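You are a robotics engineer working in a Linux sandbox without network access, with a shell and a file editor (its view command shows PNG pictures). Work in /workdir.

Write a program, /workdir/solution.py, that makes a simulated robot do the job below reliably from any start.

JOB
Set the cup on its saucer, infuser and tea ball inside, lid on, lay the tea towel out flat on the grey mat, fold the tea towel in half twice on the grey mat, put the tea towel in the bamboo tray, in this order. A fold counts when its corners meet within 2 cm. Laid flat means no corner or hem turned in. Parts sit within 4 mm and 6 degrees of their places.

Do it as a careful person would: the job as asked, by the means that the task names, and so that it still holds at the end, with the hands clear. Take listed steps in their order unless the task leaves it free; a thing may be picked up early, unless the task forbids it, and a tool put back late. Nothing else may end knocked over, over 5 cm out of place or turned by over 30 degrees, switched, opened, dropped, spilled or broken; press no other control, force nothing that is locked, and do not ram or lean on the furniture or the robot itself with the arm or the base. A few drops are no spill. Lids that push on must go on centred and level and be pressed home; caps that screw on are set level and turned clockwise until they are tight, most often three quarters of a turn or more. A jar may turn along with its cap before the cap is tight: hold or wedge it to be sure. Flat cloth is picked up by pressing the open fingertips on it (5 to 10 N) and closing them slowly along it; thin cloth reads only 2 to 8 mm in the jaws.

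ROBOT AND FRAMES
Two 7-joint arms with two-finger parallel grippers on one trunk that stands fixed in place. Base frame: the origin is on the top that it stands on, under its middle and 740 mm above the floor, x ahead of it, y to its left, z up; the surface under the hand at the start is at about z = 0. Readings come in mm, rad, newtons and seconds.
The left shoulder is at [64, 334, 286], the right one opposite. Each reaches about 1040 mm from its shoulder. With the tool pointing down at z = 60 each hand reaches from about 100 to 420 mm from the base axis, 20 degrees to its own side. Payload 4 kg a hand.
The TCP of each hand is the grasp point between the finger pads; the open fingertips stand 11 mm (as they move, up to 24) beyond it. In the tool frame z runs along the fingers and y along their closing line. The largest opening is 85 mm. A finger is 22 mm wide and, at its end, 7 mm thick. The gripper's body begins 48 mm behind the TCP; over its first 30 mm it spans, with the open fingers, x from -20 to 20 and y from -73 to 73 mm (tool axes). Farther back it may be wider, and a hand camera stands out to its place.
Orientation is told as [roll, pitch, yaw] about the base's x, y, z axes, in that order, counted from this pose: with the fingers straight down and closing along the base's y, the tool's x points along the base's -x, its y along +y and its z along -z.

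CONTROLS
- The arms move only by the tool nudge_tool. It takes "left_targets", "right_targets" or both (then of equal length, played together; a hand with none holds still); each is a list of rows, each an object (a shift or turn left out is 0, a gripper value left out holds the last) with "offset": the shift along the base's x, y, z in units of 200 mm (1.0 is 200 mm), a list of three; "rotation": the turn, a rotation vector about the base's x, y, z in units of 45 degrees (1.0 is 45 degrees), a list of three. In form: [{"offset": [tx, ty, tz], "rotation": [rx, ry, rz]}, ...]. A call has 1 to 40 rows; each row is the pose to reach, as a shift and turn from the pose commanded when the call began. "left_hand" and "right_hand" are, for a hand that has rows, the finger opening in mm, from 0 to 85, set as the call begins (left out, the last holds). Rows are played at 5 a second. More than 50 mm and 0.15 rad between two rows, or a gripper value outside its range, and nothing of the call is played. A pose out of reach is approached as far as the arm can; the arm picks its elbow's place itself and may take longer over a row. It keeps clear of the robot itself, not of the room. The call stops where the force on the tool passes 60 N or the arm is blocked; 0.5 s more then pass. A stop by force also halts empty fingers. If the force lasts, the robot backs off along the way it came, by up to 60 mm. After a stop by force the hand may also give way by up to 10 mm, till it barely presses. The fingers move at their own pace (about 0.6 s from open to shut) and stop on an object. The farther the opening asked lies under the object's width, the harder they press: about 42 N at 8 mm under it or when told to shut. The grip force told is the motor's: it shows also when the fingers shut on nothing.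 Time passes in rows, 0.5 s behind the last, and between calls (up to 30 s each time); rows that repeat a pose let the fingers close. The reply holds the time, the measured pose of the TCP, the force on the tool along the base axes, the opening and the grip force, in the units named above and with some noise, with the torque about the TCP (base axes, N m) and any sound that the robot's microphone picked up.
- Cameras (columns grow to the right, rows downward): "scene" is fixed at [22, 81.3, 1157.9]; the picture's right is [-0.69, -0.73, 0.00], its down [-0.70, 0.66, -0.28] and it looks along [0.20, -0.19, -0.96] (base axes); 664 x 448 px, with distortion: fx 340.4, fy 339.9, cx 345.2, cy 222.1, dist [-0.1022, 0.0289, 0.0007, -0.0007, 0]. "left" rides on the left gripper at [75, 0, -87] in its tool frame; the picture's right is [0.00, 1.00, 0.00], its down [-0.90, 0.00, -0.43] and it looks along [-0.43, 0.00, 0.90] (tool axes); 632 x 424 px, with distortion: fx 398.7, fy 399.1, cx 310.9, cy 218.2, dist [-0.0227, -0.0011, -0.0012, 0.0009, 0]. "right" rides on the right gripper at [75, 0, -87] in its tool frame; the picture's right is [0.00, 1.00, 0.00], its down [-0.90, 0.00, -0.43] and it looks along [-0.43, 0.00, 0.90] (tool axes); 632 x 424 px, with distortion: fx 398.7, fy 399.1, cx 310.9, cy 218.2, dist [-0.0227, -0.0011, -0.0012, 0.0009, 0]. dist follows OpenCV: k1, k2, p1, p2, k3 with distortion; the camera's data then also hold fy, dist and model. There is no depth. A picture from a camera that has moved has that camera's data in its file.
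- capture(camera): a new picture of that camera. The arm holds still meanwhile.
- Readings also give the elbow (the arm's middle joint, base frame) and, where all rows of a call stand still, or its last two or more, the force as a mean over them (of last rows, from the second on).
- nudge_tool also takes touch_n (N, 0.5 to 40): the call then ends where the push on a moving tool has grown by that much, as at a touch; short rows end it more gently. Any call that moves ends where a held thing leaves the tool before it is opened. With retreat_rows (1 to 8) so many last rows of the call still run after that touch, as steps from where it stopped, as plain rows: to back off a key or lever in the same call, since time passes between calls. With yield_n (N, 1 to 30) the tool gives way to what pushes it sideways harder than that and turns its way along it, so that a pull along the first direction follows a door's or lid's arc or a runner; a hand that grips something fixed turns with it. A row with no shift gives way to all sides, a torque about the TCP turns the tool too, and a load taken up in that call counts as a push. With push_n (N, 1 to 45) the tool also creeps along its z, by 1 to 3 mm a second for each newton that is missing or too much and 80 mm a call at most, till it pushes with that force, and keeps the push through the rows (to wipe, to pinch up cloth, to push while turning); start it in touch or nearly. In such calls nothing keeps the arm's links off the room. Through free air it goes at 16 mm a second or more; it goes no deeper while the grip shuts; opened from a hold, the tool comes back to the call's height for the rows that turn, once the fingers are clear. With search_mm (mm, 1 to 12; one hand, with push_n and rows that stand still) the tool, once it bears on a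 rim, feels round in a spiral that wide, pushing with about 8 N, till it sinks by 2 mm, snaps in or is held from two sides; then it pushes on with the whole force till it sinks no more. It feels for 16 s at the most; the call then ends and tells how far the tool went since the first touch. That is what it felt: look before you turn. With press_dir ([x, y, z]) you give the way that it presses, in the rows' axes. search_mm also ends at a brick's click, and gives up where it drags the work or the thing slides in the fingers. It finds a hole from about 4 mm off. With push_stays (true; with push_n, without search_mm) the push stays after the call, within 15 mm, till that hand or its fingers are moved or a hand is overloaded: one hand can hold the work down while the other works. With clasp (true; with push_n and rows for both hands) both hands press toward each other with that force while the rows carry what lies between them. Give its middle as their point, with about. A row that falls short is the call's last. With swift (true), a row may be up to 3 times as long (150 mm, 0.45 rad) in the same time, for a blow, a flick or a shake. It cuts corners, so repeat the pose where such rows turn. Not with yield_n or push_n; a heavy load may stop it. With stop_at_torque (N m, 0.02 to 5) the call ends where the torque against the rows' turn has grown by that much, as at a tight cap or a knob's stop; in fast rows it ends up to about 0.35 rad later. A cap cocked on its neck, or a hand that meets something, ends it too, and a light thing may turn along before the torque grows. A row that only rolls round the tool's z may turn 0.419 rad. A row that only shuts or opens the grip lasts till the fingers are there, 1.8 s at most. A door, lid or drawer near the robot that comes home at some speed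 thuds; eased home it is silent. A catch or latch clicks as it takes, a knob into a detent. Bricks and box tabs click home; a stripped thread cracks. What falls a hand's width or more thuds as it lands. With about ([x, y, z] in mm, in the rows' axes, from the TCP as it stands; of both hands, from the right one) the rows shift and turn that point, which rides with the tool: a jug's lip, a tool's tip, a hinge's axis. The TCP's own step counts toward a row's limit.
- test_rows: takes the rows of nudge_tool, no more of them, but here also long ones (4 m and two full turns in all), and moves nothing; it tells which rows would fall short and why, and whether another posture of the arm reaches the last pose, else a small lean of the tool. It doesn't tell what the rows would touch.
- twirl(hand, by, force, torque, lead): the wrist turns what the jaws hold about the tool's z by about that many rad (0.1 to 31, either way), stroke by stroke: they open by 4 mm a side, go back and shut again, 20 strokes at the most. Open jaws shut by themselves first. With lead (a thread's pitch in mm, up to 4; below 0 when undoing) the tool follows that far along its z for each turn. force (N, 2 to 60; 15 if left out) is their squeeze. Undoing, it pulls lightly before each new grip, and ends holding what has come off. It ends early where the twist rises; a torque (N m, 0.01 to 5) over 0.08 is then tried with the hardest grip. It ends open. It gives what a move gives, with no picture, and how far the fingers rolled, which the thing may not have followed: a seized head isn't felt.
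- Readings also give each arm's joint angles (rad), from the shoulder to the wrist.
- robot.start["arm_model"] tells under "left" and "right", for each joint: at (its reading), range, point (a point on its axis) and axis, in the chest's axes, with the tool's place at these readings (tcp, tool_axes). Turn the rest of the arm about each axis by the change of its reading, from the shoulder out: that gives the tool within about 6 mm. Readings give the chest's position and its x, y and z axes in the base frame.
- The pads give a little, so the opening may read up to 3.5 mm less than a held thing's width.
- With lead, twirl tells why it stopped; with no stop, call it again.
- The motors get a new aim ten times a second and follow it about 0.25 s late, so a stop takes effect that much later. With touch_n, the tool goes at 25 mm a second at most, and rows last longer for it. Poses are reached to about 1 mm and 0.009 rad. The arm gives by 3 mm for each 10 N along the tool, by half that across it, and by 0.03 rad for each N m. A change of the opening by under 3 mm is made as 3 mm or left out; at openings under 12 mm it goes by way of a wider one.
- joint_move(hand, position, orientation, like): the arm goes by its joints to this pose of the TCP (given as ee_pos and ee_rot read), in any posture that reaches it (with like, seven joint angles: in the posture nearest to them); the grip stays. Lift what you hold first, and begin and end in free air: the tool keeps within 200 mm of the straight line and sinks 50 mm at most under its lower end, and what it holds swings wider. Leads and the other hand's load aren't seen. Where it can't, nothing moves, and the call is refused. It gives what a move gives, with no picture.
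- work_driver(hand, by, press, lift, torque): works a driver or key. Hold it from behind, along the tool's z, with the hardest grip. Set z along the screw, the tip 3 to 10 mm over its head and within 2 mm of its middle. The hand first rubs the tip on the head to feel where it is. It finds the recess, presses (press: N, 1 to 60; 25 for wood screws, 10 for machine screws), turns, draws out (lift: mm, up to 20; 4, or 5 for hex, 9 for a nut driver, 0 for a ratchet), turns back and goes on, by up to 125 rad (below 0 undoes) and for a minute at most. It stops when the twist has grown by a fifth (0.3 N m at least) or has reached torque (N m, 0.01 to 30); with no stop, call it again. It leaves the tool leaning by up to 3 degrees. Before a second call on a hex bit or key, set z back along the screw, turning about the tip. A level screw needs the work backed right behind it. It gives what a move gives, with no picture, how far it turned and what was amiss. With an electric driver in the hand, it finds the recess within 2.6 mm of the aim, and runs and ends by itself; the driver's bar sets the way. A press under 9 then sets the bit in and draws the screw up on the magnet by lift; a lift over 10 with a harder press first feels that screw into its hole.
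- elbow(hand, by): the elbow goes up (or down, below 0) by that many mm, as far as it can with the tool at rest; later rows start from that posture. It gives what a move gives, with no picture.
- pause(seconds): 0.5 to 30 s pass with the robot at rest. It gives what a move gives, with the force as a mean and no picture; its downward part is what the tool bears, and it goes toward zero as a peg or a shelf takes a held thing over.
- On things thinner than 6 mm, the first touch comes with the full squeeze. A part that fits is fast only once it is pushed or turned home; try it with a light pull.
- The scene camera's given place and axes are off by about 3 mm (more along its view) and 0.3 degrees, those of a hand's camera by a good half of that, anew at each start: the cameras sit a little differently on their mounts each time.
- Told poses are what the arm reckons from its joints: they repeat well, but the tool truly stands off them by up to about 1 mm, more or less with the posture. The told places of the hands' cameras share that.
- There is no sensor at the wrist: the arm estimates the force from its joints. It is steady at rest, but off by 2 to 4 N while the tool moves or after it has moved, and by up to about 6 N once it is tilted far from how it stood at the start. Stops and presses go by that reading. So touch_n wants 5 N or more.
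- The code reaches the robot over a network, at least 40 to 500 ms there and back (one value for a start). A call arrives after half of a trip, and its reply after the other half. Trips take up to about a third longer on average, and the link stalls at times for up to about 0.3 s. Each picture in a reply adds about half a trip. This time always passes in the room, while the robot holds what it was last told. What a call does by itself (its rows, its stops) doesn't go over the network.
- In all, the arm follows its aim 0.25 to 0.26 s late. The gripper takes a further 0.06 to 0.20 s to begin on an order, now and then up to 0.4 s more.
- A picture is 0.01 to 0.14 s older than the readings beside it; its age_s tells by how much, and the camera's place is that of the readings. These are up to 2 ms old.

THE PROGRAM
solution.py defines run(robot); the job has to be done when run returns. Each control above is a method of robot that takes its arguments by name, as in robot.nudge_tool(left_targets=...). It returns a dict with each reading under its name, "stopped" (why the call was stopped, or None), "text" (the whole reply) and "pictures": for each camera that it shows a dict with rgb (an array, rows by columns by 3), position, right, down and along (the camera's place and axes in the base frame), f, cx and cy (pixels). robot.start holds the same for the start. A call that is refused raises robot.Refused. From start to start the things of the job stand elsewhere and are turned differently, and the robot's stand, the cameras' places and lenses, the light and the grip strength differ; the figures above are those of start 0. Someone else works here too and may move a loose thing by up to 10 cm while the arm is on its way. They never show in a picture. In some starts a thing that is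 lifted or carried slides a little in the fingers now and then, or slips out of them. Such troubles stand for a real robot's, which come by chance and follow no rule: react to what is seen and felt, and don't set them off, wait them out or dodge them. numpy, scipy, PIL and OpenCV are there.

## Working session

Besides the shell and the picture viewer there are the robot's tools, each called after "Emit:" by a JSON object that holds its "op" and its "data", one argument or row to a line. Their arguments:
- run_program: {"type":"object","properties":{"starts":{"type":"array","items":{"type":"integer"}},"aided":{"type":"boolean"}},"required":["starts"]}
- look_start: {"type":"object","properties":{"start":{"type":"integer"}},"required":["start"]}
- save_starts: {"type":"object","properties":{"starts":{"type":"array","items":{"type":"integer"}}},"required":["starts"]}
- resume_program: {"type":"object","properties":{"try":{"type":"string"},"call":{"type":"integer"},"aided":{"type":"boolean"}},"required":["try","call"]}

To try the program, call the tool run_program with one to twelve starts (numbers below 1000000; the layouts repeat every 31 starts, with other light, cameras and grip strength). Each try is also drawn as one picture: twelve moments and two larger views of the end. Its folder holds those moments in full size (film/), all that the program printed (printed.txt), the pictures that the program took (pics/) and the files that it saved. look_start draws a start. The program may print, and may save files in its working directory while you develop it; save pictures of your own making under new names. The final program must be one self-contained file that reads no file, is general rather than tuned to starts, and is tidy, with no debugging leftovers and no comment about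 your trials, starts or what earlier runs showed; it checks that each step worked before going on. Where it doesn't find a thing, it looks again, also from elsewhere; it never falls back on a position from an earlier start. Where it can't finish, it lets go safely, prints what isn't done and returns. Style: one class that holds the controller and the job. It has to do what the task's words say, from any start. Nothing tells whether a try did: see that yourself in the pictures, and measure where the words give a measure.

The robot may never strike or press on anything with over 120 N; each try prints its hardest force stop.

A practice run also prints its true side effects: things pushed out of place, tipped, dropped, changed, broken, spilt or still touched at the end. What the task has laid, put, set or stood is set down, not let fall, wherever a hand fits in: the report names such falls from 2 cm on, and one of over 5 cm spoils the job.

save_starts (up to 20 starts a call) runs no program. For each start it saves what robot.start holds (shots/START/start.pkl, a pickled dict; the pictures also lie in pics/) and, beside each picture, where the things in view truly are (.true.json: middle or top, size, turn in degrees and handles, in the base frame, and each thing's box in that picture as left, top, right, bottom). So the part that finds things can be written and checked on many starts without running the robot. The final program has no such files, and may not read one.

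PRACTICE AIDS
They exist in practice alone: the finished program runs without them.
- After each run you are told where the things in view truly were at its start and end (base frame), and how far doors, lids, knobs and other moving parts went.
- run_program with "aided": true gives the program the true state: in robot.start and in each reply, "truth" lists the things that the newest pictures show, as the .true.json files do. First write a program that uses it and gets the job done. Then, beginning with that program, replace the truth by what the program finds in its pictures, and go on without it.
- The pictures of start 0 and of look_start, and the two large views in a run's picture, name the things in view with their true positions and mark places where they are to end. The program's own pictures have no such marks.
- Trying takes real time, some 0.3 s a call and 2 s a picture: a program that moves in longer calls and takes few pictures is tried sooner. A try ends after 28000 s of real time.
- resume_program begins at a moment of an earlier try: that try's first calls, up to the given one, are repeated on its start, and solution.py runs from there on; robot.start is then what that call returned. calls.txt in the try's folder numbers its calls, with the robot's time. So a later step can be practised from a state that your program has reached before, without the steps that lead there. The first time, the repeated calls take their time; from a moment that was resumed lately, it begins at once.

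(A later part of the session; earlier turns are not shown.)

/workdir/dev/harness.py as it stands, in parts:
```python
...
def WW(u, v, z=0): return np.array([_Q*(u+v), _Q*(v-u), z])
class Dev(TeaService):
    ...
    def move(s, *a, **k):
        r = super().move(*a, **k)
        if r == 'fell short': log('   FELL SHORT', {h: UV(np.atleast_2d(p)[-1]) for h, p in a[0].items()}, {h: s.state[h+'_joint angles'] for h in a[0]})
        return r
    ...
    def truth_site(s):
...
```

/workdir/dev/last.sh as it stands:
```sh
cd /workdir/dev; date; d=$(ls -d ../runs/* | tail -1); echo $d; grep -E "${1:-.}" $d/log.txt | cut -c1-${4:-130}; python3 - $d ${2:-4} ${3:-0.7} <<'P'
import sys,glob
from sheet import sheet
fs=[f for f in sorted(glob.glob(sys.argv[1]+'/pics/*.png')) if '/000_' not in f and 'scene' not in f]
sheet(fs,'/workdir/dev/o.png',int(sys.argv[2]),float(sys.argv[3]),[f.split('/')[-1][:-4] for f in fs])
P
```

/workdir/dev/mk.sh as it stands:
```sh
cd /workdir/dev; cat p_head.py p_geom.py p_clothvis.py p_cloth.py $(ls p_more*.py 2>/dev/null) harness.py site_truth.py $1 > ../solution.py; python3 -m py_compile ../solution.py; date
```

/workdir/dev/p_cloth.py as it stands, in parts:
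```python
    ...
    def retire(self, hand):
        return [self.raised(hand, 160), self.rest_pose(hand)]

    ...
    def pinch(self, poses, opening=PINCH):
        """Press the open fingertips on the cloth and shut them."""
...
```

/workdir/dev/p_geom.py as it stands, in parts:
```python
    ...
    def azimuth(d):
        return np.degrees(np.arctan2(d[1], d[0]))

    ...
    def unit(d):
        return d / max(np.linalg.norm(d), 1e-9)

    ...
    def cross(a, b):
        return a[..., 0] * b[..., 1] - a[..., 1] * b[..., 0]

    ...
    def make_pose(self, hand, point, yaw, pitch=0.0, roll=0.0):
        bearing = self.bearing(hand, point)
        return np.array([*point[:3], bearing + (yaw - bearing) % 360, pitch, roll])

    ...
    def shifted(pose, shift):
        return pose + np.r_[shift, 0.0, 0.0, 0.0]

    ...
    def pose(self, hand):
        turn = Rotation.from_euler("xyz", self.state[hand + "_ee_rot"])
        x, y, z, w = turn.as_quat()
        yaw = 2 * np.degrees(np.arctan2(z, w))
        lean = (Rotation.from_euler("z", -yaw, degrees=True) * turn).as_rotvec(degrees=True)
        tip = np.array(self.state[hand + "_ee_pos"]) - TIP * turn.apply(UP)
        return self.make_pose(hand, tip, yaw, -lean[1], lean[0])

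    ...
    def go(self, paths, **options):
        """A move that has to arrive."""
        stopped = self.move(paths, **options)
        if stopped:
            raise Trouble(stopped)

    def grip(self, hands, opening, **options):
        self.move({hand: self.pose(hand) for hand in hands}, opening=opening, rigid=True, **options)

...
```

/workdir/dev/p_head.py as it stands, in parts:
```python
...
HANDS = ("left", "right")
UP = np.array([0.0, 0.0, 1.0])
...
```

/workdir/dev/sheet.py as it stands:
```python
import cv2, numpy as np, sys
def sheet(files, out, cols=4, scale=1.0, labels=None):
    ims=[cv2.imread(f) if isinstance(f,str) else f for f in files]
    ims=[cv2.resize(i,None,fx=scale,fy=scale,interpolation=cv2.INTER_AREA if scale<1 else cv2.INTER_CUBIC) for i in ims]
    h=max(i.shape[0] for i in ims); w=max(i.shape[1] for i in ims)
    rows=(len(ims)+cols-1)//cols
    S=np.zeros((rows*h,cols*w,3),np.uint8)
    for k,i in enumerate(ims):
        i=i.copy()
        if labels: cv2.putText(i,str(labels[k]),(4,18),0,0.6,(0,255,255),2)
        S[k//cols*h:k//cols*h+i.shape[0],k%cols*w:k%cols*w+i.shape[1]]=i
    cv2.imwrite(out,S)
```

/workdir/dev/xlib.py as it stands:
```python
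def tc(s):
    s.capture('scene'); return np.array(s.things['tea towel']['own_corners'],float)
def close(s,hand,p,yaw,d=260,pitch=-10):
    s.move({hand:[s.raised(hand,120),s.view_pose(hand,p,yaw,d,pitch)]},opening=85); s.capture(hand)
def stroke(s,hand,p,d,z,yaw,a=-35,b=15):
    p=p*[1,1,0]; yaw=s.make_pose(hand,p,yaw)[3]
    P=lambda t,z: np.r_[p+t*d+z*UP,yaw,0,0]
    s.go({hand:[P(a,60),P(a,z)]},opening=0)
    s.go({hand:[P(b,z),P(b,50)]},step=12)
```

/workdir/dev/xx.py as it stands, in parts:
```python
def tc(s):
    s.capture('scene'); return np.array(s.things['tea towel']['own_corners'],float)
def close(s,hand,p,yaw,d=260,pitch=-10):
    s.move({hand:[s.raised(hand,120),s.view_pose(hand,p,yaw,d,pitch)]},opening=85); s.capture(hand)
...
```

View /workdir/dev/o.png

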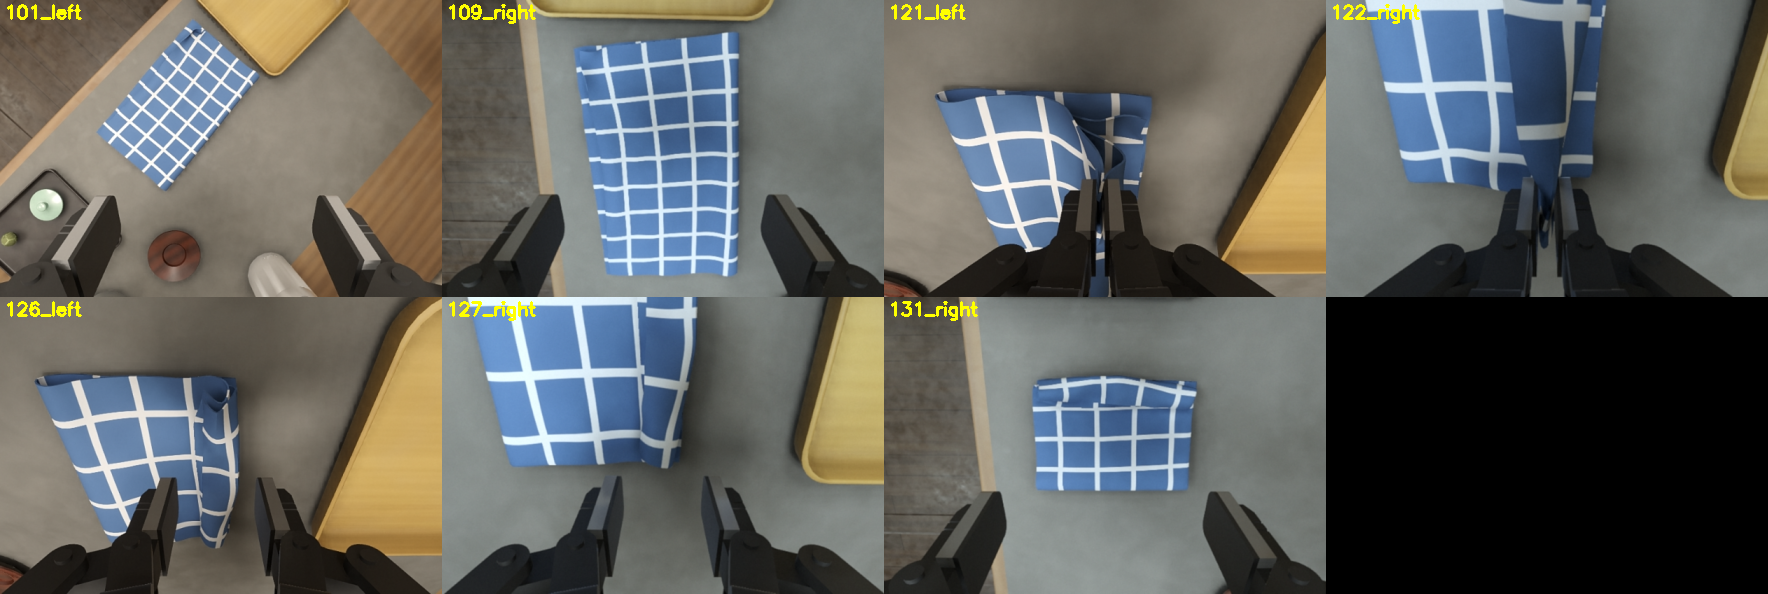

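```bash
cd /workdir/dev; rm o.png; cat >> xlib.py <<'E'
def midfold(s,pts,travel,L,yaws,start,W=38,pitches=(0,0),over=55):
    poses={h:s.make_pose(h,p*[1,1,0],y,pi) for h,p,y,pi in zip(HANDS,pts,yaws,pitches)}
    for h in HANDS: poses[h][2]=11*np.sin(np.radians(abs(poses[h][4])))
    s.pinch(poses,W); tc(s)
    st={h:s.pose(h) for h in HANDS}; H=L/2-W/2
    def at(h,t,z): q=st[h].copy(); q[:3]=q[:3]*[1,1,0]+t*travel+z*UP; return q
    s.go({h:[at(h,0,H+25),at(h,start,H+20)] for h in HANDS},step=25,hold=4); tc(s)
    s.go({h:[at(h,start+20,H+3),at(h,start+70,H-22),at(h,start+H+over-15,16),at(h,start+H+over,7)] for h in HANDS},step=25); tc(s)
    s.grip(HANDS,30)
    s.holding=set(); s.move({h:s.shifted(s.pose(h),60*UP) for h in HANDS})
    s.move({'left':s.retire('left')})
E
cat > x3.py <<'E'
def experiment(s):
    s.truth_site(); U,V=s.across,s.along
    c=tc(s)*[1,1,0]
    l,r=(c[0]+c[3])/2,(c[1]+c[2])/2; a=s.unit(r-l); n=np.cross(UP,a)
    midfold(s,(l+13*a,r-13*a),n,356,[s.azimuth(a)+180]*2,-35)
    close(s,'right',WW(390,190),135,350)
E
cat xlib.py x3.py > xx.py; bash mk.sh xx.py
```

```text
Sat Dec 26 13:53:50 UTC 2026
```

Emit:
{"op": "resume_program", "data": {
  "try": "011_start1",
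  "call": 55,
  "aided": true
}}

```text
start 1: the program ran to its end; ended at 180 s after 16 calls; force stops 0; side effects: none; picture: runs/016_start1/film.png
truly, at the start (base frame, mm): wooden saucer middle [117.0, -133.0, 8.0], turned -60.0 degrees; tall tea cup middle [160.0, 39.0, 39.0], turned 42.0 degrees; tea infuser middle [99.0, 108.0, 29.0], turned 42.0 degrees; tea ball middle [170.0, 171.0, 16.0], turned 42.0 degrees; tea cup lid middle [231.0, 103.0, 19.0], turned 42.0 degrees; tea towel middle [531.0, -667.0, 18.0], its own corners [[549.0, -780.0, 1.0], [497.0, -696.0, 3.0], [507.0, -511.0, 1.0], [498.0, -713.0, 6.0]], 20% lying open; grey mat top [300.0, -223.0, 0.0], turned 135.0 degrees; towel basket top [629.0, -344.0, 4.0], turned 134.0 degrees; bamboo tray middle [629.0, -344.0, 14.0], turned 134.0 degrees
truly, at the end (base frame, mm): wooden saucer middle [117.0, -133.0, 8.0], turned -60.0 degrees; tall tea cup middle [160.0, 39.0, 39.0], turned 42.0 degrees; tea infuser middle [99.0, 108.0, 29.0], turned 42.0 degrees; tea ball middle [170.0, 171.0, 16.0], turned 42.0 degrees; tea cup lid middle [231.0, 103.0, 19.0], turned 42.0 degrees; tea towel middle [422.0, -135.0, 3.0], its own corners [[257.0, -86.0, 14.0], [466.0, -296.0, 9.0], [473.0, -296.0, 2.0], [262.0, -91.0, 1.0]], 49% lying open; grey mat top [300.0, -223.0, 0.0], turned 135.0 degrees; towel basket top [629.0, -344.0, 4.0], turned 134.0 degrees; black tray middle [164.0, 103.0, 7.0], turned 132.0 degrees; bamboo tray middle [629.0, -344.0, 14.0], turned 134.0 degrees
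```

```bash
cd /workdir/dev; bash last.sh "cap|seen|Err|FELL|real|w[0-9]\.|Trouble" 4 1 150
```

```text
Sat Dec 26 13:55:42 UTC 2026
../runs/016_start1
#1 cap scene [[244, -74, 13], [537, -74, 5], [538, 278, 4], [248, 276, 1]] 0.98 14.0
#4 t=154.8  L[260.8 100.7   1.7] tw201 [-0. -0.] w2.4 F[ 0 -1  7]
#6 t=162.4  R[525.4 102.9   1.5] tw131 [-0. -0.] w2.9 F[1 0 8] E[449.  -5. 621.]
#7 cap scene [[244, -57, 13], [540, -56, 5], [542, 262, 4], [247, 262, 1]] 0.9 22.0
#8 t=166.6  L[261.   65.7 178.4] tw205 [-0. -0.] w2.4 F[ 1 -1  1] R[524.7  67.  175.4] tw134 [-0.  0.] w2.9 F[ 1  0 -2] E[ 353. -122.  694.]
#9 cap scene [[240, 49, 19], [536, 55, 13], [539, 79, 14], [252, 85, 17]] 0.08 192.0
#10 t=171.7  L[260.2 279.1   8.1] tw179 [-0. -0.] w2.4 F[0 0 0] R[524.7 281.    7. ] tw118 [-0.  0.] w2.9 F[0 0 0] E[434.  81. 566.]
#11 cap scene [[243, 121, 15], [539, 120, 9], [544, 125, 2], [250, 121, 1]] 0.48 22.0
#16 cap right [[243, 121, 14], [539, 120, 9], [544, 125, 2], [250, 121, 1]] 0.49 16.0
real 79
```

View /workdir/dev/o.png

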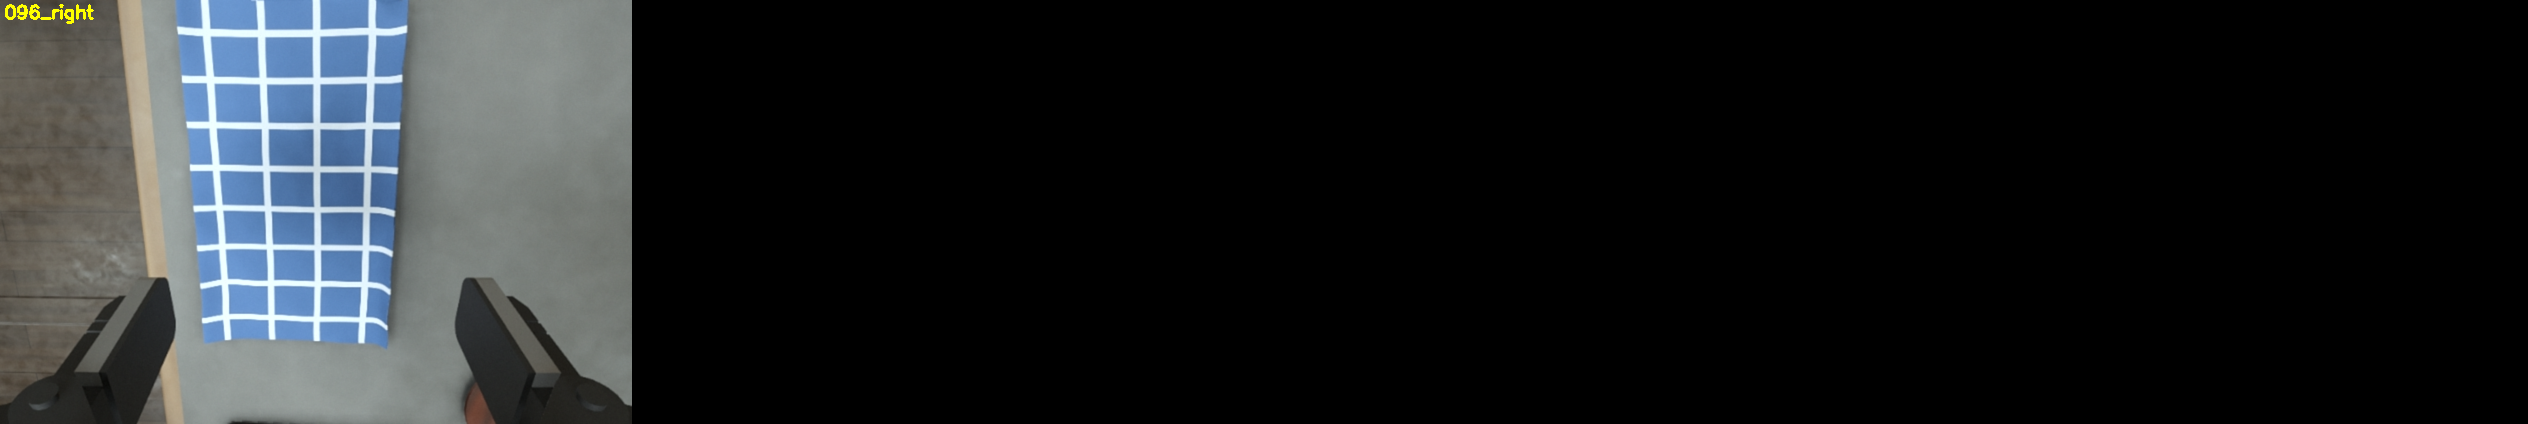

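```bash
cd /workdir/dev; ls -la; wc -l p_*.py harness.py xlib.py x*.py; cat p_head.py p_geom.py
```

```text
total 11572
drwxr-xr-x 2 agent agent    4096 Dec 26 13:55 .
drwxr-xr-x 8 agent agent    4096 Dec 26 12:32 ..
-rw-r--r-- 1 agent agent     434 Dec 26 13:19 brief.sh
-rw-r--r-- 1 agent agent    1347 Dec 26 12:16 cam.py
-rw-r--r-- 1 agent agent    1145 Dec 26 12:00 e1.py
-rw-r--r-- 1 agent agent     899 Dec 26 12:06 e2.py
-rw-r--r-- 1 agent agent     685 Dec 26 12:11 e3.py
-rw-r--r-- 1 agent agent    1199 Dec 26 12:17 e4.py
-rw-r--r-- 1 agent agent     924 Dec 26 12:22 e5.py
-rw-r--r-- 1 agent agent    1675 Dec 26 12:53 fake.py
-rw-r--r-- 1 agent agent    1140 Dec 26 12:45 fk.py
-rw-r--r-- 1 agent agent    4660 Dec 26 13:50 harness.py
-rw-r--r-- 1 agent agent     398 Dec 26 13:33 last.sh
-rw-r--r-- 1 agent agent    2150 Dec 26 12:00 lib0.py
-rw-r--r-- 1 agent agent    6402 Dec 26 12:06 lib1.py
-rw-r--r-- 1 agent agent    8253 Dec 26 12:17 lib2.py
-rw-r--r-- 1 agent agent     184 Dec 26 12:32 mk.sh
-rw-r--r-- 1 agent agent  328698 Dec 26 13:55 o.png
-rw-r--r-- 1 agent agent   15231 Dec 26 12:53 p_cloth.py
-rw-r--r-- 1 agent agent    4233 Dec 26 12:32 p_clothvis.py
-rw-r--r-- 1 agent agent   13345 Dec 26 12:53 p_geom.py
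-rw-r--r-- 1 agent agent    1532 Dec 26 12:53 p_head.py
-rw-r--r-- 1 agent agent     688 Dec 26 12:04 pics.py
-rw-r--r-- 1 agent agent 4378773 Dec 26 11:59 s0.png
-rw-r--r-- 1 agent agent 4381562 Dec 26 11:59 s12.png
-rw-r--r-- 1 agent agent 2521672 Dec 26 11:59 s24.png
-rw-r--r-- 1 agent agent     637 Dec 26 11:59 sheet.py
-rw-r--r-- 1 agent agent    1310 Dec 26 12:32 site_truth.py
-rw-r--r-- 1 agent agent    1006 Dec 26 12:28 t_corner.py
-rw-r--r-- 1 agent agent   51071 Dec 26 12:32 truths.pkl
-rw-r--r-- 1 agent agent    2793 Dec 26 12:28 vis.py
-rw-r--r-- 1 agent agent     571 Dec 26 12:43 vs.py
-rw-r--r-- 1 agent agent     209 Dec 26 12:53 x1.py
-rw-r--r-- 1 agent agent    1919 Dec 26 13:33 x2.py
-rw-r--r-- 1 agent agent     252 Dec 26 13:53 x3.py
-rw-r--r-- 1 agent agent    1184 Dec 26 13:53 xlib.py
-rw-r--r-- 1 agent agent    1436 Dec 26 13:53 xx.py
  289 p_cloth.py
   67 p_clothvis.py
  272 p_geom.py
   47 p_head.py
   73 harness.py
   20 xlib.py
    4 x1.py
   38 x2.py
    6 x3.py
   20 xlib.py
   26 xx.py
  862 total
"""Assemble a tea cup on its saucer, then spread, fold and put away a tea towel.

Lengths are in mm and angles in degrees, in the robot's base frame. A hand's pose
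is the vector [x, y, z, yaw, pitch, roll] of its shut fingertips: pitch leans the
fingers toward the azimuth yaw (away from the hand camera) and roll leans them
along their closing line.
"""
import cv2
import numpy as np
from scipy.spatial.transform import Rotation

HANDS = ("left", "right")
UP = np.array([0.0, 0.0, 1.0])

# The robot.
TOOL_DOWN = np.diag([-1.0, 1.0, -1.0])
TIP = 24.0                      # shut fingertips beyond the TCP
WRIST = 334.0                   # wrist joint behind the fingertips
UPPER_ARM, FOREARM = 421.0, 314.0
CAMERA_PLACE = np.array([75.0, 0.0, -87.0 - TIP])
CAMERA_AXIS = np.array([-0.43, 0.0, 0.903])
OPEN = 85.0

# The towel: its sides, and where along a side the first white stripe runs.
LONG, SHORT = 360.0, 300.0
STRIPE = 0.08
SURE = 0.6                      # least stripe score of a corner
PINCH = 38.0                    # opening for a pinch


class Trouble(Exception):
    """A step did not work out."""


class TeaService:
    """The controller and the job."""

    def __init__(self, robot):
        self.robot = robot
        self.state = robot.start
        self.shoulder = {"left": np.array([60.0, 330.0, 286.0]), "right": np.array([60.0, -330.0, 286.0])}
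        self.holding = set()
        self.random = np.random.default_rng(0)

    @staticmethod
    def note(trouble):
        print(f"Trying again: {trouble}.")

    # ------------------------------------------------------------------ geometry

    @staticmethod
    def azimuth(d):
        return np.degrees(np.arctan2(d[1], d[0]))

    @staticmethod
    def heading(angle):
        return np.array([np.cos(np.radians(angle)), np.sin(np.radians(angle)), 0.0])

    @staticmethod
    def unit(d):
        return d / max(np.linalg.norm(d), 1e-9)

    @staticmethod
    def cross(a, b):
        return a[..., 0] * b[..., 1] - a[..., 1] * b[..., 0]

    @staticmethod
    def gap(a, b):
        """Distance seen from above."""
        return np.hypot(a[..., 0] - b[..., 0], a[..., 1] - b[..., 1])

    @staticmethod
    def axes(pose):
        """The tool's axes, as columns."""
        turn = Rotation.from_euler("z", pose[3], degrees=True)
        lean = Rotation.from_rotvec([pose[5], -pose[4], 0.0], degrees=True)
        return (turn * lean).as_matrix() @ TOOL_DOWN

    @staticmethod
    def fingers(pose):
        """The direction in which the fingers point, for one pose or many."""
        yaw, pitch, roll = np.radians(pose[..., 3]), np.radians(pose[..., 4]), np.radians(pose[..., 5])
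        lean = np.hypot(pitch, roll)
        k = np.sinc(lean / np.pi)
        return np.stack([k * (pitch * np.cos(yaw) - roll * np.sin(yaw)),
                         k * (pitch * np.sin(yaw) + roll * np.cos(yaw)), -np.cos(lean)], -1)

    def bearing(self, hand, point):
        return self.azimuth(point[:3] - self.shoulder[hand])

    def twist(self, hand, pose):
        """Yaw counted from the arm's own direction; the wrist has its stops at 0 and 360."""
        return pose[3] - self.bearing(hand, pose)

    def make_pose(self, hand, point, yaw, pitch=0.0, roll=0.0):
        bearing = self.bearing(hand, point)
        return np.array([*point[:3], bearing + (yaw - bearing) % 360, pitch, roll])

    def in_reach(self, hand, pose):
        """Whether elbow and wrist stay inside their ranges, for one pose or many."""
        along = self.fingers(pose)
        wrist = pose[..., :3] - WRIST * along - self.shoulder[hand]
        span, out = np.linalg.norm(wrist, axis=-1), np.hypot(wrist[..., 0], wrist[..., 1])
        bend = np.arccos(np.clip((FOREARM ** 2 + span ** 2 - UPPER_ARM ** 2) / (2 * FOREARM * span), -1, 1))
        slope = np.arctan2(wrist[..., 2], out) - bend
        outward = (wrist[..., :2] * along[..., :2]).sum(-1) / out
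        straightness = outward * np.cos(slope) + along[..., 2] * np.sin(slope)
        return (span > 266) & (span < 710) & (straightness > np.cos(np.radians(108)))

    def eased(self, hand, pose):
        """The pose, turned and leaned as little as it takes to bring it into reach."""
        pose = pose.copy()
        pose[3] = self.bearing(hand, pose) + np.clip(self.twist(hand, pose), 22, 338)
        outward = self.heading(-self.twist(hand, pose))[:2]
        leans = np.arange(0, 80, 0.5)
        tries = np.tile(pose, (2 * len(leans), 1))
        tries[:, 4:] += np.stack([leans, -leans], 1).reshape(-1, 1) * outward
        return tries[np.argmax(self.in_reach(hand, tries))]

    @staticmethod
    def shifted(pose, shift):
        return pose + np.r_[shift, 0.0, 0.0, 0.0]

    # -------------------------------------------------------------------- motion

    def command(self, name, **arguments):
        reply = getattr(self.robot, name)(**arguments)
        if "left_ee_pos" in reply:
            self.state = reply
        return reply

    def pose(self, hand):
        turn = Rotation.from_euler("xyz", self.state[hand + "_ee_rot"])
        x, y, z, w = turn.as_quat()
        yaw = 2 * np.degrees(np.arctan2(z, w))
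        lean = (Rotation.from_euler("z", -yaw, degrees=True) * turn).as_rotvec(degrees=True)
        tip = np.array(self.state[hand + "_ee_pos"]) - TIP * turn.apply(UP)
        return self.make_pose(hand, tip, yaw, -lean[1], lean[0])

    def width(self, hand):
        return self.state[hand + "_gripper_width"]

    def rows_through(self, paths, step, rigid):
        """Poses, one for each row and hand, that lead through the given waypoints in step."""
        rows = {hand: [self.pose(hand)] for hand in paths}
        for leg in range(max(len(path) for path in paths.values())):
            ends = {hand: path[min(leg, len(path) - 1)] for hand, path in paths.items()}
            if not rigid:
                ends = {hand: self.eased(hand, end) for hand, end in ends.items()}
            count = 1
            while True:
                pieces, worst = {}, 0.0
                for hand, end in ends.items():
                    piece = list(np.linspace(rows[hand][-1], end, count + 1))
                    if not rigid:
                        piece[1:-1] = [self.eased(hand, pose) for pose in piece[1:-1]]
                    change = np.diff(piece, axis=0)
                    tcp = np.array(piece)[:, :3] - TIP * self.fingers(np.array(piece))
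                    turn = np.hypot(np.abs(change[:, 3]), np.linalg.norm(change[:, 4:], axis=1))
                    worst = max(worst, np.linalg.norm(np.diff(tcp, axis=0), axis=1).max() / step, turn.max() / 7.8)
                    pieces[hand] = piece[1:]
                if worst <= 1:
                    break
                if count > 150:
                    raise Trouble("no smooth way for the arm")
                count = max(count + 1, int(count * min(worst, 8)))
            for hand, piece in pieces.items():
                rows[hand] += piece
        return rows

    def move(self, paths, step=47.0, opening=None, hold=0, rigid=False, **options):
        """Lead each hand through its waypoints. Returns why the move was stopped, if it was.

        Unless rigid is set, a hand may lean a little to keep within reach.
        """
        paths = {hand: list(np.atleast_2d(path)) for hand, path in paths.items()}
        rows = {hand: poses + poses[-1:] * hold for hand, poses in self.rows_through(paths, step, rigid).items()}
        for first in range(0, max(len(poses) for poses in rows.values()) - 1, 40):
            arguments, goals = dict(options), {}
            for hand, poses in rows.items():
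                frames = [self.axes(pose) for pose in poses[first:first + 41]]
                tcps = [pose[:3] - TIP * frame[:, 2] for pose, frame in zip(poses[first:], frames)]
                arguments[hand + "_targets"] = [
                    {"offset": ((tcp - tcps[0]) / 200).tolist(),
                     "rotation": (Rotation.from_matrix(frame @ frames[0].T).as_rotvec(degrees=True) / 45).tolist()}
                    for tcp, frame in zip(tcps[1:], frames[1:])]
                goals[hand] = poses[first + len(frames) - 1]
                if opening is not None:
                    arguments[hand + "_hand"] = float(opening)
            stopped = self.command("nudge_tool", **arguments)["stopped"]
            if stopped:
                return stopped
            if "push_n" not in options and any(
                    np.linalg.norm(self.pose(hand)[:3] - goal[:3]) > 12 for hand, goal in goals.items()):
                return "fell short"
        return None

    def go(self, paths, **options):
        """A move that has to arrive."""
        stopped = self.move(paths, **options)
        if stopped:
            raise Trouble(stopped)

    def grip(self, hands, opening, **options):
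        self.move({hand: self.pose(hand) for hand in hands}, opening=opening, rigid=True, **options)

    def raised(self, hand, height):
        """The hand's present pose, but at least that high."""
        pose = self.pose(hand)
        pose[2] = max(pose[2], height)
        return pose

    def straighten(self, hand):
        """Bring a wandering elbow back above the line from shoulder to wrist."""
        joints = self.state[hand + "_joint angles"]
        if joints[1] > 0 and abs(joints[2]) < 0.45:
            return
        pose, mirror = self.pose(hand), 1 if hand == "right" else -1
        like = [mirror * np.radians(self.bearing(hand, pose)), 0.45, 0.0, 1.35, 0.0, 1.35,
                mirror * np.radians(self.twist(hand, pose) - 180)]
        try:
            self.command("joint_move", hand=hand, position=self.state[hand + "_ee_pos"],
                         orientation=self.state[hand + "_ee_rot"], like=like)
        except self.robot.Refused:
            self.command("elbow", hand=hand, by=200)

    # ------------------------------------------------------------- keeping clear

    def hand_shape(self, pose, opening):
        """Centres and radii of balls that cover the fingers, the camera and the wrist."""
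        half = opening / 2
        paired = ((0, half + 3, -12, 12), (0, half + 8, -34, 14), (0, half / 2 + 34, -64, 21),
                  (0, 42, -98, 30), (78, 30, -115, 28))
        balls = np.array([[x, side * y, z, radius] for x, y, z, radius in paired for side in (1, -1)]
                         + [[0, 0, -back, 48] for back in (160, 220, 280, WRIST)])
        return pose[:3] + balls[:, :3] @ self.axes(pose).T, balls[:, 3]

    def outside(self, thing, points):
        """How far points lie outside a thing's footprint, a rectangle with rounded corners."""
        offset = points - thing["centre"]
        local = np.stack([offset @ self.heading(thing["yaw"] + turn) for turn in (0, 90)], -1)
        excess = np.abs(local) - thing["half"] + thing["rounding"]
        return np.linalg.norm(np.maximum(excess, 0), axis=-1) + np.minimum(excess.max(-1), 0) - thing["rounding"]

    def clearance(self, pose, opening, things):
        """The least distance between a hand and any of the things."""
        centres, radii = self.hand_shape(pose, opening)
        return min((np.hypot(np.maximum(self.outside(thing, centres), 0),
                             np.maximum(centres[:, 2] - thing["top"], 0)) - radii).min() for thing in things)

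    def between_hands(self, poses, opening):
        (first, radii), (second, others) = (self.hand_shape(pose, opening) for pose in poses)
        return (np.linalg.norm(first[:, None] - second, axis=-1) - radii[:, None] - others).min()

    @staticmethod
    def post(centre, radius, top):
        return {"centre": np.r_[centre[:2], 0.0], "yaw": 0.0, "half": radius, "rounding": radius, "top": top}

    # ------------------------------------------------------------------- cameras

    def capture(self, camera):
        return self.command("capture", camera=camera)["pictures"][camera]

    @staticmethod
    def project(picture, points):
        """Pixel places of points of the base frame."""
        ray = points - picture["position"]
        depth = np.maximum(ray @ picture["along"], 1e-3)
        x = np.clip(ray @ picture["right"] / depth, -1.5, 1.5)
        y = np.clip(ray @ picture["down"] / depth, -1.5, 1.5)
        k1, k2, p1, p2, k3 = picture.get("dist", np.zeros(5))
        r2 = x * x + y * y
        radial = 1 + r2 * (k1 + r2 * (k2 + r2 * k3))
        column = picture["f"] * (x * radial + 2 * p1 * x * y + p2 * (r2 + 2 * x * x)) + picture["cx"]
        row = picture.get("fy", picture["f"]) * (y * radial + p1 * (r2 + 2 * y * y) + 2 * p2 * x * y) + picture["cy"]
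        return np.stack([column, row], -1)

    @staticmethod
    def sample(image, places):
        places = places.astype(np.float32)
        return cv2.remap(image, places[..., 0], places[..., 1], cv2.INTER_LINEAR)

    def top_view(self, picture, centre, half, scale=1.0):
        """The level plane through centre, as seen from above, and which part of it the picture shows.

        Returns the image, the mask and the place of the image's first pixel; columns run along x
        and rows along y, scale mm each.
        """
        origin = np.asarray(centre, float) - [half, half, 0]
        count = int(2 * half / scale)
        x, y = np.meshgrid(*[np.arange(0, count + 4, 4) * scale] * 2)
        coarse = self.project(picture, origin + np.stack([x, y, 0 * x], -1)).astype(np.float32)
        pixels = self.sample(coarse, np.stack(np.meshgrid(*[np.arange(count) / 4] * 2), -1))
        seen = np.zeros(picture["rgb"].shape[:2], np.uint8)
        seen[2:-2, 2:-2] = 1
        for outline in picture.get("fingers", []):
            cv2.fillConvexPoly(seen, outline, 0)
        return self.sample(picture["rgb"], pixels), self.sample(seen, pixels) > 0, origin

    def hand_picture(self, hand):
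        """A picture of the hand's camera, with the outlines of the fingers in it."""
        picture = dict(self.capture(hand))
        pose, inner = self.pose(hand), self.width(hand) / 2 - 1
        tips = -13 * (self.width(hand) / OPEN) ** 3 + 2
        solid = np.array([[x, y, z] for x in (-13, 13)
                          for y, z in ((inner, tips), (inner + 11, tips), (inner, -65), (inner + 55, -65))])
        picture["fingers"] = [
            cv2.convexHull(self.project(picture, pose[:3] + (solid * [1, side, 1]) @ self.axes(pose).T).astype(np.int32))
            for side in (1, -1)]
        return picture

    def view_pose(self, hand, point, yaw, distance, pitch=-20.0):
        """A pose from which the point shows in the middle of the picture's unhidden part."""
        pose = self.make_pose(hand, point, yaw, pitch)
        sight = self.unit(CAMERA_AXIS + [0.06, 0.0, 0.03])
        for _ in range(8):
            pose[:3] = point - self.axes(pose) @ (CAMERA_PLACE + distance * sight)
            pose = self.eased(hand, pose)
        return pose
```

```bash
cd /workdir/dev; cat p_clothvis.py; cat harness.py; cat xlib.py; cat x3.py; cat mk.sh
```

```text
    # ---------------------------------------------------------- seeing the towel

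    def see_towel(self, picture, around, height=2.0):
        """Outline and corners of the towel in a picture, or None."""
        image, seen, origin = self.top_view(picture, [around[0], around[1], height], 400)
        image = cv2.GaussianBlur(image.astype(np.float32), (0, 0), 0.8)
        hue = np.log((image[..., 2] + 10) / (image[..., 0] + 10)) * seen
        if (hue > 0.33).sum() < 400:
            return None
        blue = np.clip((hue - np.median(hue[hue > 0.33]) + 0.5) / 0.4, 0, 1) * seen
        mask = cv2.morphologyEx((blue > 0.35).astype(np.uint8), cv2.MORPH_OPEN, np.ones((3, 3)))
        mask = cv2.morphologyEx(mask, cv2.MORPH_CLOSE, cv2.getStructuringElement(cv2.MORPH_ELLIPSE, (15, 15)))
        ring = max(cv2.findContours(mask, cv2.RETR_EXTERNAL, cv2.CHAIN_APPROX_NONE)[0], key=cv2.contourArea)
        area = cv2.contourArea(ring, True)
        if abs(area) < 600:
            return None
        ring = ring[::int(np.sign(area)), 0].astype(float)
        ring = np.r_[ring, ring[:1]]
        walked = np.r_[0, np.cumsum(np.linalg.norm(np.diff(ring, axis=0), axis=1))]
        ring = np.stack([np.interp(np.arange(walked[-1]), walked, ring[:, k]) for k in (0, 1)], 1)
        clear = self.sample(cv2.erode(seen.astype(np.uint8), np.ones((9, 9))), ring[None])[0] > 0
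        towel = {"outline": np.c_[ring + origin[:2], np.zeros(len(ring))], "area": abs(area), "whole": clear.all(),
                 "blue": blue, "origin": origin}
        towel["centre"] = towel["outline"].mean(0)
        towel["tips"] = [self.describe_tip(towel, index) for index in self.tip_indices(towel["outline"]) if clear[index]]
        return towel

    def tip_indices(self, outline):
        """Where an anticlockwise outline, one point a mm, comes to a point."""
        ahead, behind = np.roll(outline, -20, 0) - outline, np.roll(outline, 20, 0) - outline
        angle = np.degrees(np.arctan2(self.cross(ahead, behind), (ahead * behind).sum(1))) % 360
        sharpest = np.min([np.roll(angle, k) for k in range(-10, 11)], 0)
        return np.flatnonzero((angle < 135) & (angle == sharpest))

    def describe_tip(self, towel, index):
        """A point of the outline, with a score for how well the stripes there fit a corner of the towel.

        "long_way" tells in which direction (+1 or -1) the outline follows the long hem from it.
        """
        outline = towel["outline"]
        sides = [self.unit(outline[(index + 20 * way) % len(outline)] - outline[index]) for way in (1, -1)]
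        tip = {"index": index, "point": outline[index], "sides": sides, "score": 0.0, "long_way": 1}
        a, b = np.meshgrid(np.arange(2.0, 46), np.arange(2.0, 42))
        stripes = np.maximum(np.clip(4.0 - np.abs(a + 0.5 - STRIPE * LONG), 0, 2),
                             np.clip(3.6 - np.abs(b + 0.5 - STRIPE * SHORT), 0, 2))
        for span in (22, 42):
            hems = []
            for way in (1, -1):
                points = outline[(index + way * np.arange(4, span)) % len(outline)]
                middle = points.mean(0)
                along = np.linalg.svd(points - middle, full_matrices=False)[2][0]
                hems.append((middle, along * np.sign(along @ (middle - outline[index])),
                             np.abs(self.cross(points - middle, along)).max()))
            (first, ahead, bow), (second, behind, other_bow) = hems
            if self.cross(ahead, behind) < 0.88 or max(bow, other_bow) > 2.5:
                continue
            point = first + ahead * self.cross(second - first, behind) / self.cross(ahead, behind)
            if self.gap(point, outline[index]) > 6:
                continue
            for long_way, long, short in ((1, ahead, behind), (-1, behind, ahead)):
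                places = point - towel["origin"] + a[..., None] * long + b[..., None] * short
                white = 1 - self.sample(towel["blue"], places)
                score = np.corrcoef(white.ravel(), stripes.ravel())[0, 1] if white.std() > 0.01 else 0.0
                if score > tip["score"]:
                    tip.update(point=point, sides=[ahead, behind], score=score, long_way=long_way)
        return tip


import time, os, pickle, traceback
np.set_printoptions(suppress=True, precision=1, linewidth=200)
_LOG = open('log.txt', 'w')
def log(*a): print(*a, file=_LOG, flush=True)
_Q = np.sqrt(.5)
def UV(p): return np.array([_Q*(p[0]-p[1]), _Q*(p[0]+p[1]), p[2]])
def WW(u, v, z=0): return np.array([_Q*(u+v), _Q*(v-u), z])
class Dev(TeaService):
    def __init__(s, robot):
        s.n = 0; s.tr = robot.start.get('truth'); s.k = 0; s.things = {}; s.T0=time.time()
        s.note_truth(robot.start)
        super().__init__(robot)
        if 'left_ee_pos' not in s.state: s.command('pause', seconds=.5)
    def note_truth(s, r):
        for x in r.get('truth') or []: s.things[x['name']] = x
    def command(s, name, **k):
        t = time.time(); r = super().command(name, **k); s.n += 1; s.note_truth(r)
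        if name == 'capture':
            x = s.things.get('tea towel')
            log(f'#{s.n} cap', k['camera'], *([[UV(c).round().astype(int).tolist() for c in x['own_corners']], x['lies_open'], x['top_z']] if x and r.get('truth') else []))
        else:
            ex = [l[:40] for l in r['text'].split('\n') if not l.startswith(('left', 'right', 'chest', 'time'))]
            hs = [h for h in HANDS if h+'_targets' in k or k.get('hand') == h]
            if name in ('joint_move', 'elbow'): ex.append(r[k['hand']+'_joint angles'])
            log(f"#{s.n} t={r.get('time_s')}", name if name!='nudge_tool' else '', *[f"{h[0].upper()}{UV(s.pose(h))} tw{s.twist(h,s.pose(h)):.0f} {s.pose(h)[4:].round()} w{s.width(h)} F{np.array(r[h+'_wrist_force']).round().astype(int)}" +(f" E{UV(r['right_elbow']).round()}" if h=='right' else '') for h in hs], *ex)
        return r
    def move(s, *a, **k):
        r = super().move(*a, **k)
        if r == 'fell short': log('   FELL SHORT', {h: UV(np.atleast_2d(p)[-1]) for h, p in a[0].items()}, {h: s.state[h+'_joint angles'] for h in a[0]})
        return r
    def see_towel(s, picture, around, *a, **k):
        t = super().see_towel(picture, around, *a, **k); s.k += 1
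        if t:
            im, seen, org = s.top_view(picture, [t['centre'][0], t['centre'][1], 2], 270)
            im = im[:, :, ::-1].copy(); im[~seen] //= 2
            px = lambda p: tuple((p-org)[:2].round().astype(int).tolist())
            x = s.things.get('tea towel'); cs = np.array(x['own_corners']) if x else np.zeros((0, 3))
            for c in cs: cv2.circle(im, px(c), 6, (0, 0, 255), 1)
            im = im[::-1].copy()
            for tip in t['tips']:
                q = px(tip['point']); q = (q[0], im.shape[0]-1-q[1]); cv2.circle(im, q, 2, (0, 255, 0), -1)
                if tip['score'] > .35: cv2.putText(im, f"{tip['score']:.2f}", q, 0, .6, (0, 255, 255), 2)
            cv2.imwrite(f'v{s.k:02d}_{s.n}.png', im)
            pickle.dump(dict(picture=picture, around=around, cs=cs, open=x and x['lies_open']), open(f'v{s.k:02d}_{s.n}.pkl', 'wb'))
            log('   seen', s.k, 'whole', t['whole'], 'area %.3f' % (t['area']/LONG/SHORT), [(UV(p['point'])[:2].round().astype(int).tolist(), round(float(p['score']), 2)) for p in t['tips'] if p['score'] > .35])
        return t
    def truth_site(s):
        T = [x for x in pickle.load(open('/workdir/dev/truths.pkl', 'rb'))[int(os.getcwd().split('start')[-1]) % 31]]
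        c, a, d = site_from_truth(T)
        s.site = np.r_[c, 0.]; s.across = s.heading(a); s.along = s.heading(a+90); log('site', UV(s.site), a, d)
        T = {x['name']: x for x in T}
        box = lambda c, yaw, half, r, top: dict(centre=np.r_[c[:2], 0.], yaw=yaw, half=np.array(half, float), rounding=r, top=top)
        s.mat = box(T['grey mat']['top'], 135, (430, 270), 0, 0)
        s.tray = box(T['bamboo tray']['centre'], T['bamboo tray']['yaw'], (120, 120), 18, 28)
        c = np.mean([T[n]['centre'] for n in ('tall tea cup', 'tea ball')], 0); sa = np.array(T['wooden saucer']['centre'])
        s.obstacles = [s.tray, box(c, T['tall tea cup']['yaw'], (100, 100), 10, 14), s.post(sa, 54, 15), s.post(sa, 40, 125), s.post(s.shoulder['right'], 82, 700)]
    def note(s, t): log('!! trouble', t)
def traced(*names):
    for n in names:
        def wrap(f, n=n):
            def g(s, *a, **k):
                log('>>', n, *[x for x in a if isinstance(x, (str, int, float))]); r = f(s, *a, **k)
                if isinstance(r, (bool, float, np.floating, np.bool_)): log('<<', n, r)
                return r
            return g
        if hasattr(Dev, n): setattr(Dev, n, wrap(getattr(Dev, n)))
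def run(robot):
    s = Dev(robot)
    try: experiment(s)
    except Exception: log(traceback.format_exc()); print('EXC', traceback.format_exc()[-300:])
    log('real', round(time.time()-s.T0))
def tc(s):
    s.capture('scene'); return np.array(s.things['tea towel']['own_corners'],float)
def close(s,hand,p,yaw,d=260,pitch=-10):
    s.move({hand:[s.raised(hand,120),s.view_pose(hand,p,yaw,d,pitch)]},opening=85); s.capture(hand)
def stroke(s,hand,p,d,z,yaw,a=-35,b=15):
    p=p*[1,1,0]; yaw=s.make_pose(hand,p,yaw)[3]
    P=lambda t,z: np.r_[p+t*d+z*UP,yaw,0,0]
    s.go({hand:[P(a,60),P(a,z)]},opening=0)
    s.go({hand:[P(b,z),P(b,50)]},step=12)
def midfold(s,pts,travel,L,yaws,start,W=38,pitches=(0,0),over=55):
    poses={h:s.make_pose(h,p*[1,1,0],y,pi) for h,p,y,pi in zip(HANDS,pts,yaws,pitches)}
    for h in HANDS: poses[h][2]=11*np.sin(np.radians(abs(poses[h][4])))
    s.pinch(poses,W); tc(s)
    st={h:s.pose(h) for h in HANDS}; H=L/2-W/2
    def at(h,t,z): q=st[h].copy(); q[:3]=q[:3]*[1,1,0]+t*travel+z*UP; return q
    s.go({h:[at(h,0,H+25),at(h,start,H+20)] for h in HANDS},step=25,hold=4); tc(s)
    s.go({h:[at(h,start+20,H+3),at(h,start+70,H-22),at(h,start+H+over-15,16),at(h,start+H+over,7)] for h in HANDS},step=25); tc(s)
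    s.grip(HANDS,30)
    s.holding=set(); s.move({h:s.shifted(s.pose(h),60*UP) for h in HANDS})
    s.move({'left':s.retire('left')})
def experiment(s):
    s.truth_site(); U,V=s.across,s.along
    c=tc(s)*[1,1,0]
    l,r=(c[0]+c[3])/2,(c[1]+c[2])/2; a=s.unit(r-l); n=np.cross(UP,a)
    midfold(s,(l+13*a,r-13*a),n,356,[s.azimuth(a)+180]*2,-35)
    close(s,'right',WW(390,190),135,350)
cd /workdir/dev; cat p_head.py p_geom.py p_clothvis.py p_cloth.py $(ls p_more*.py 2>/dev/null) harness.py site_truth.py $1 > ../solution.py; python3 -m py_compile ../solution.py; date
```

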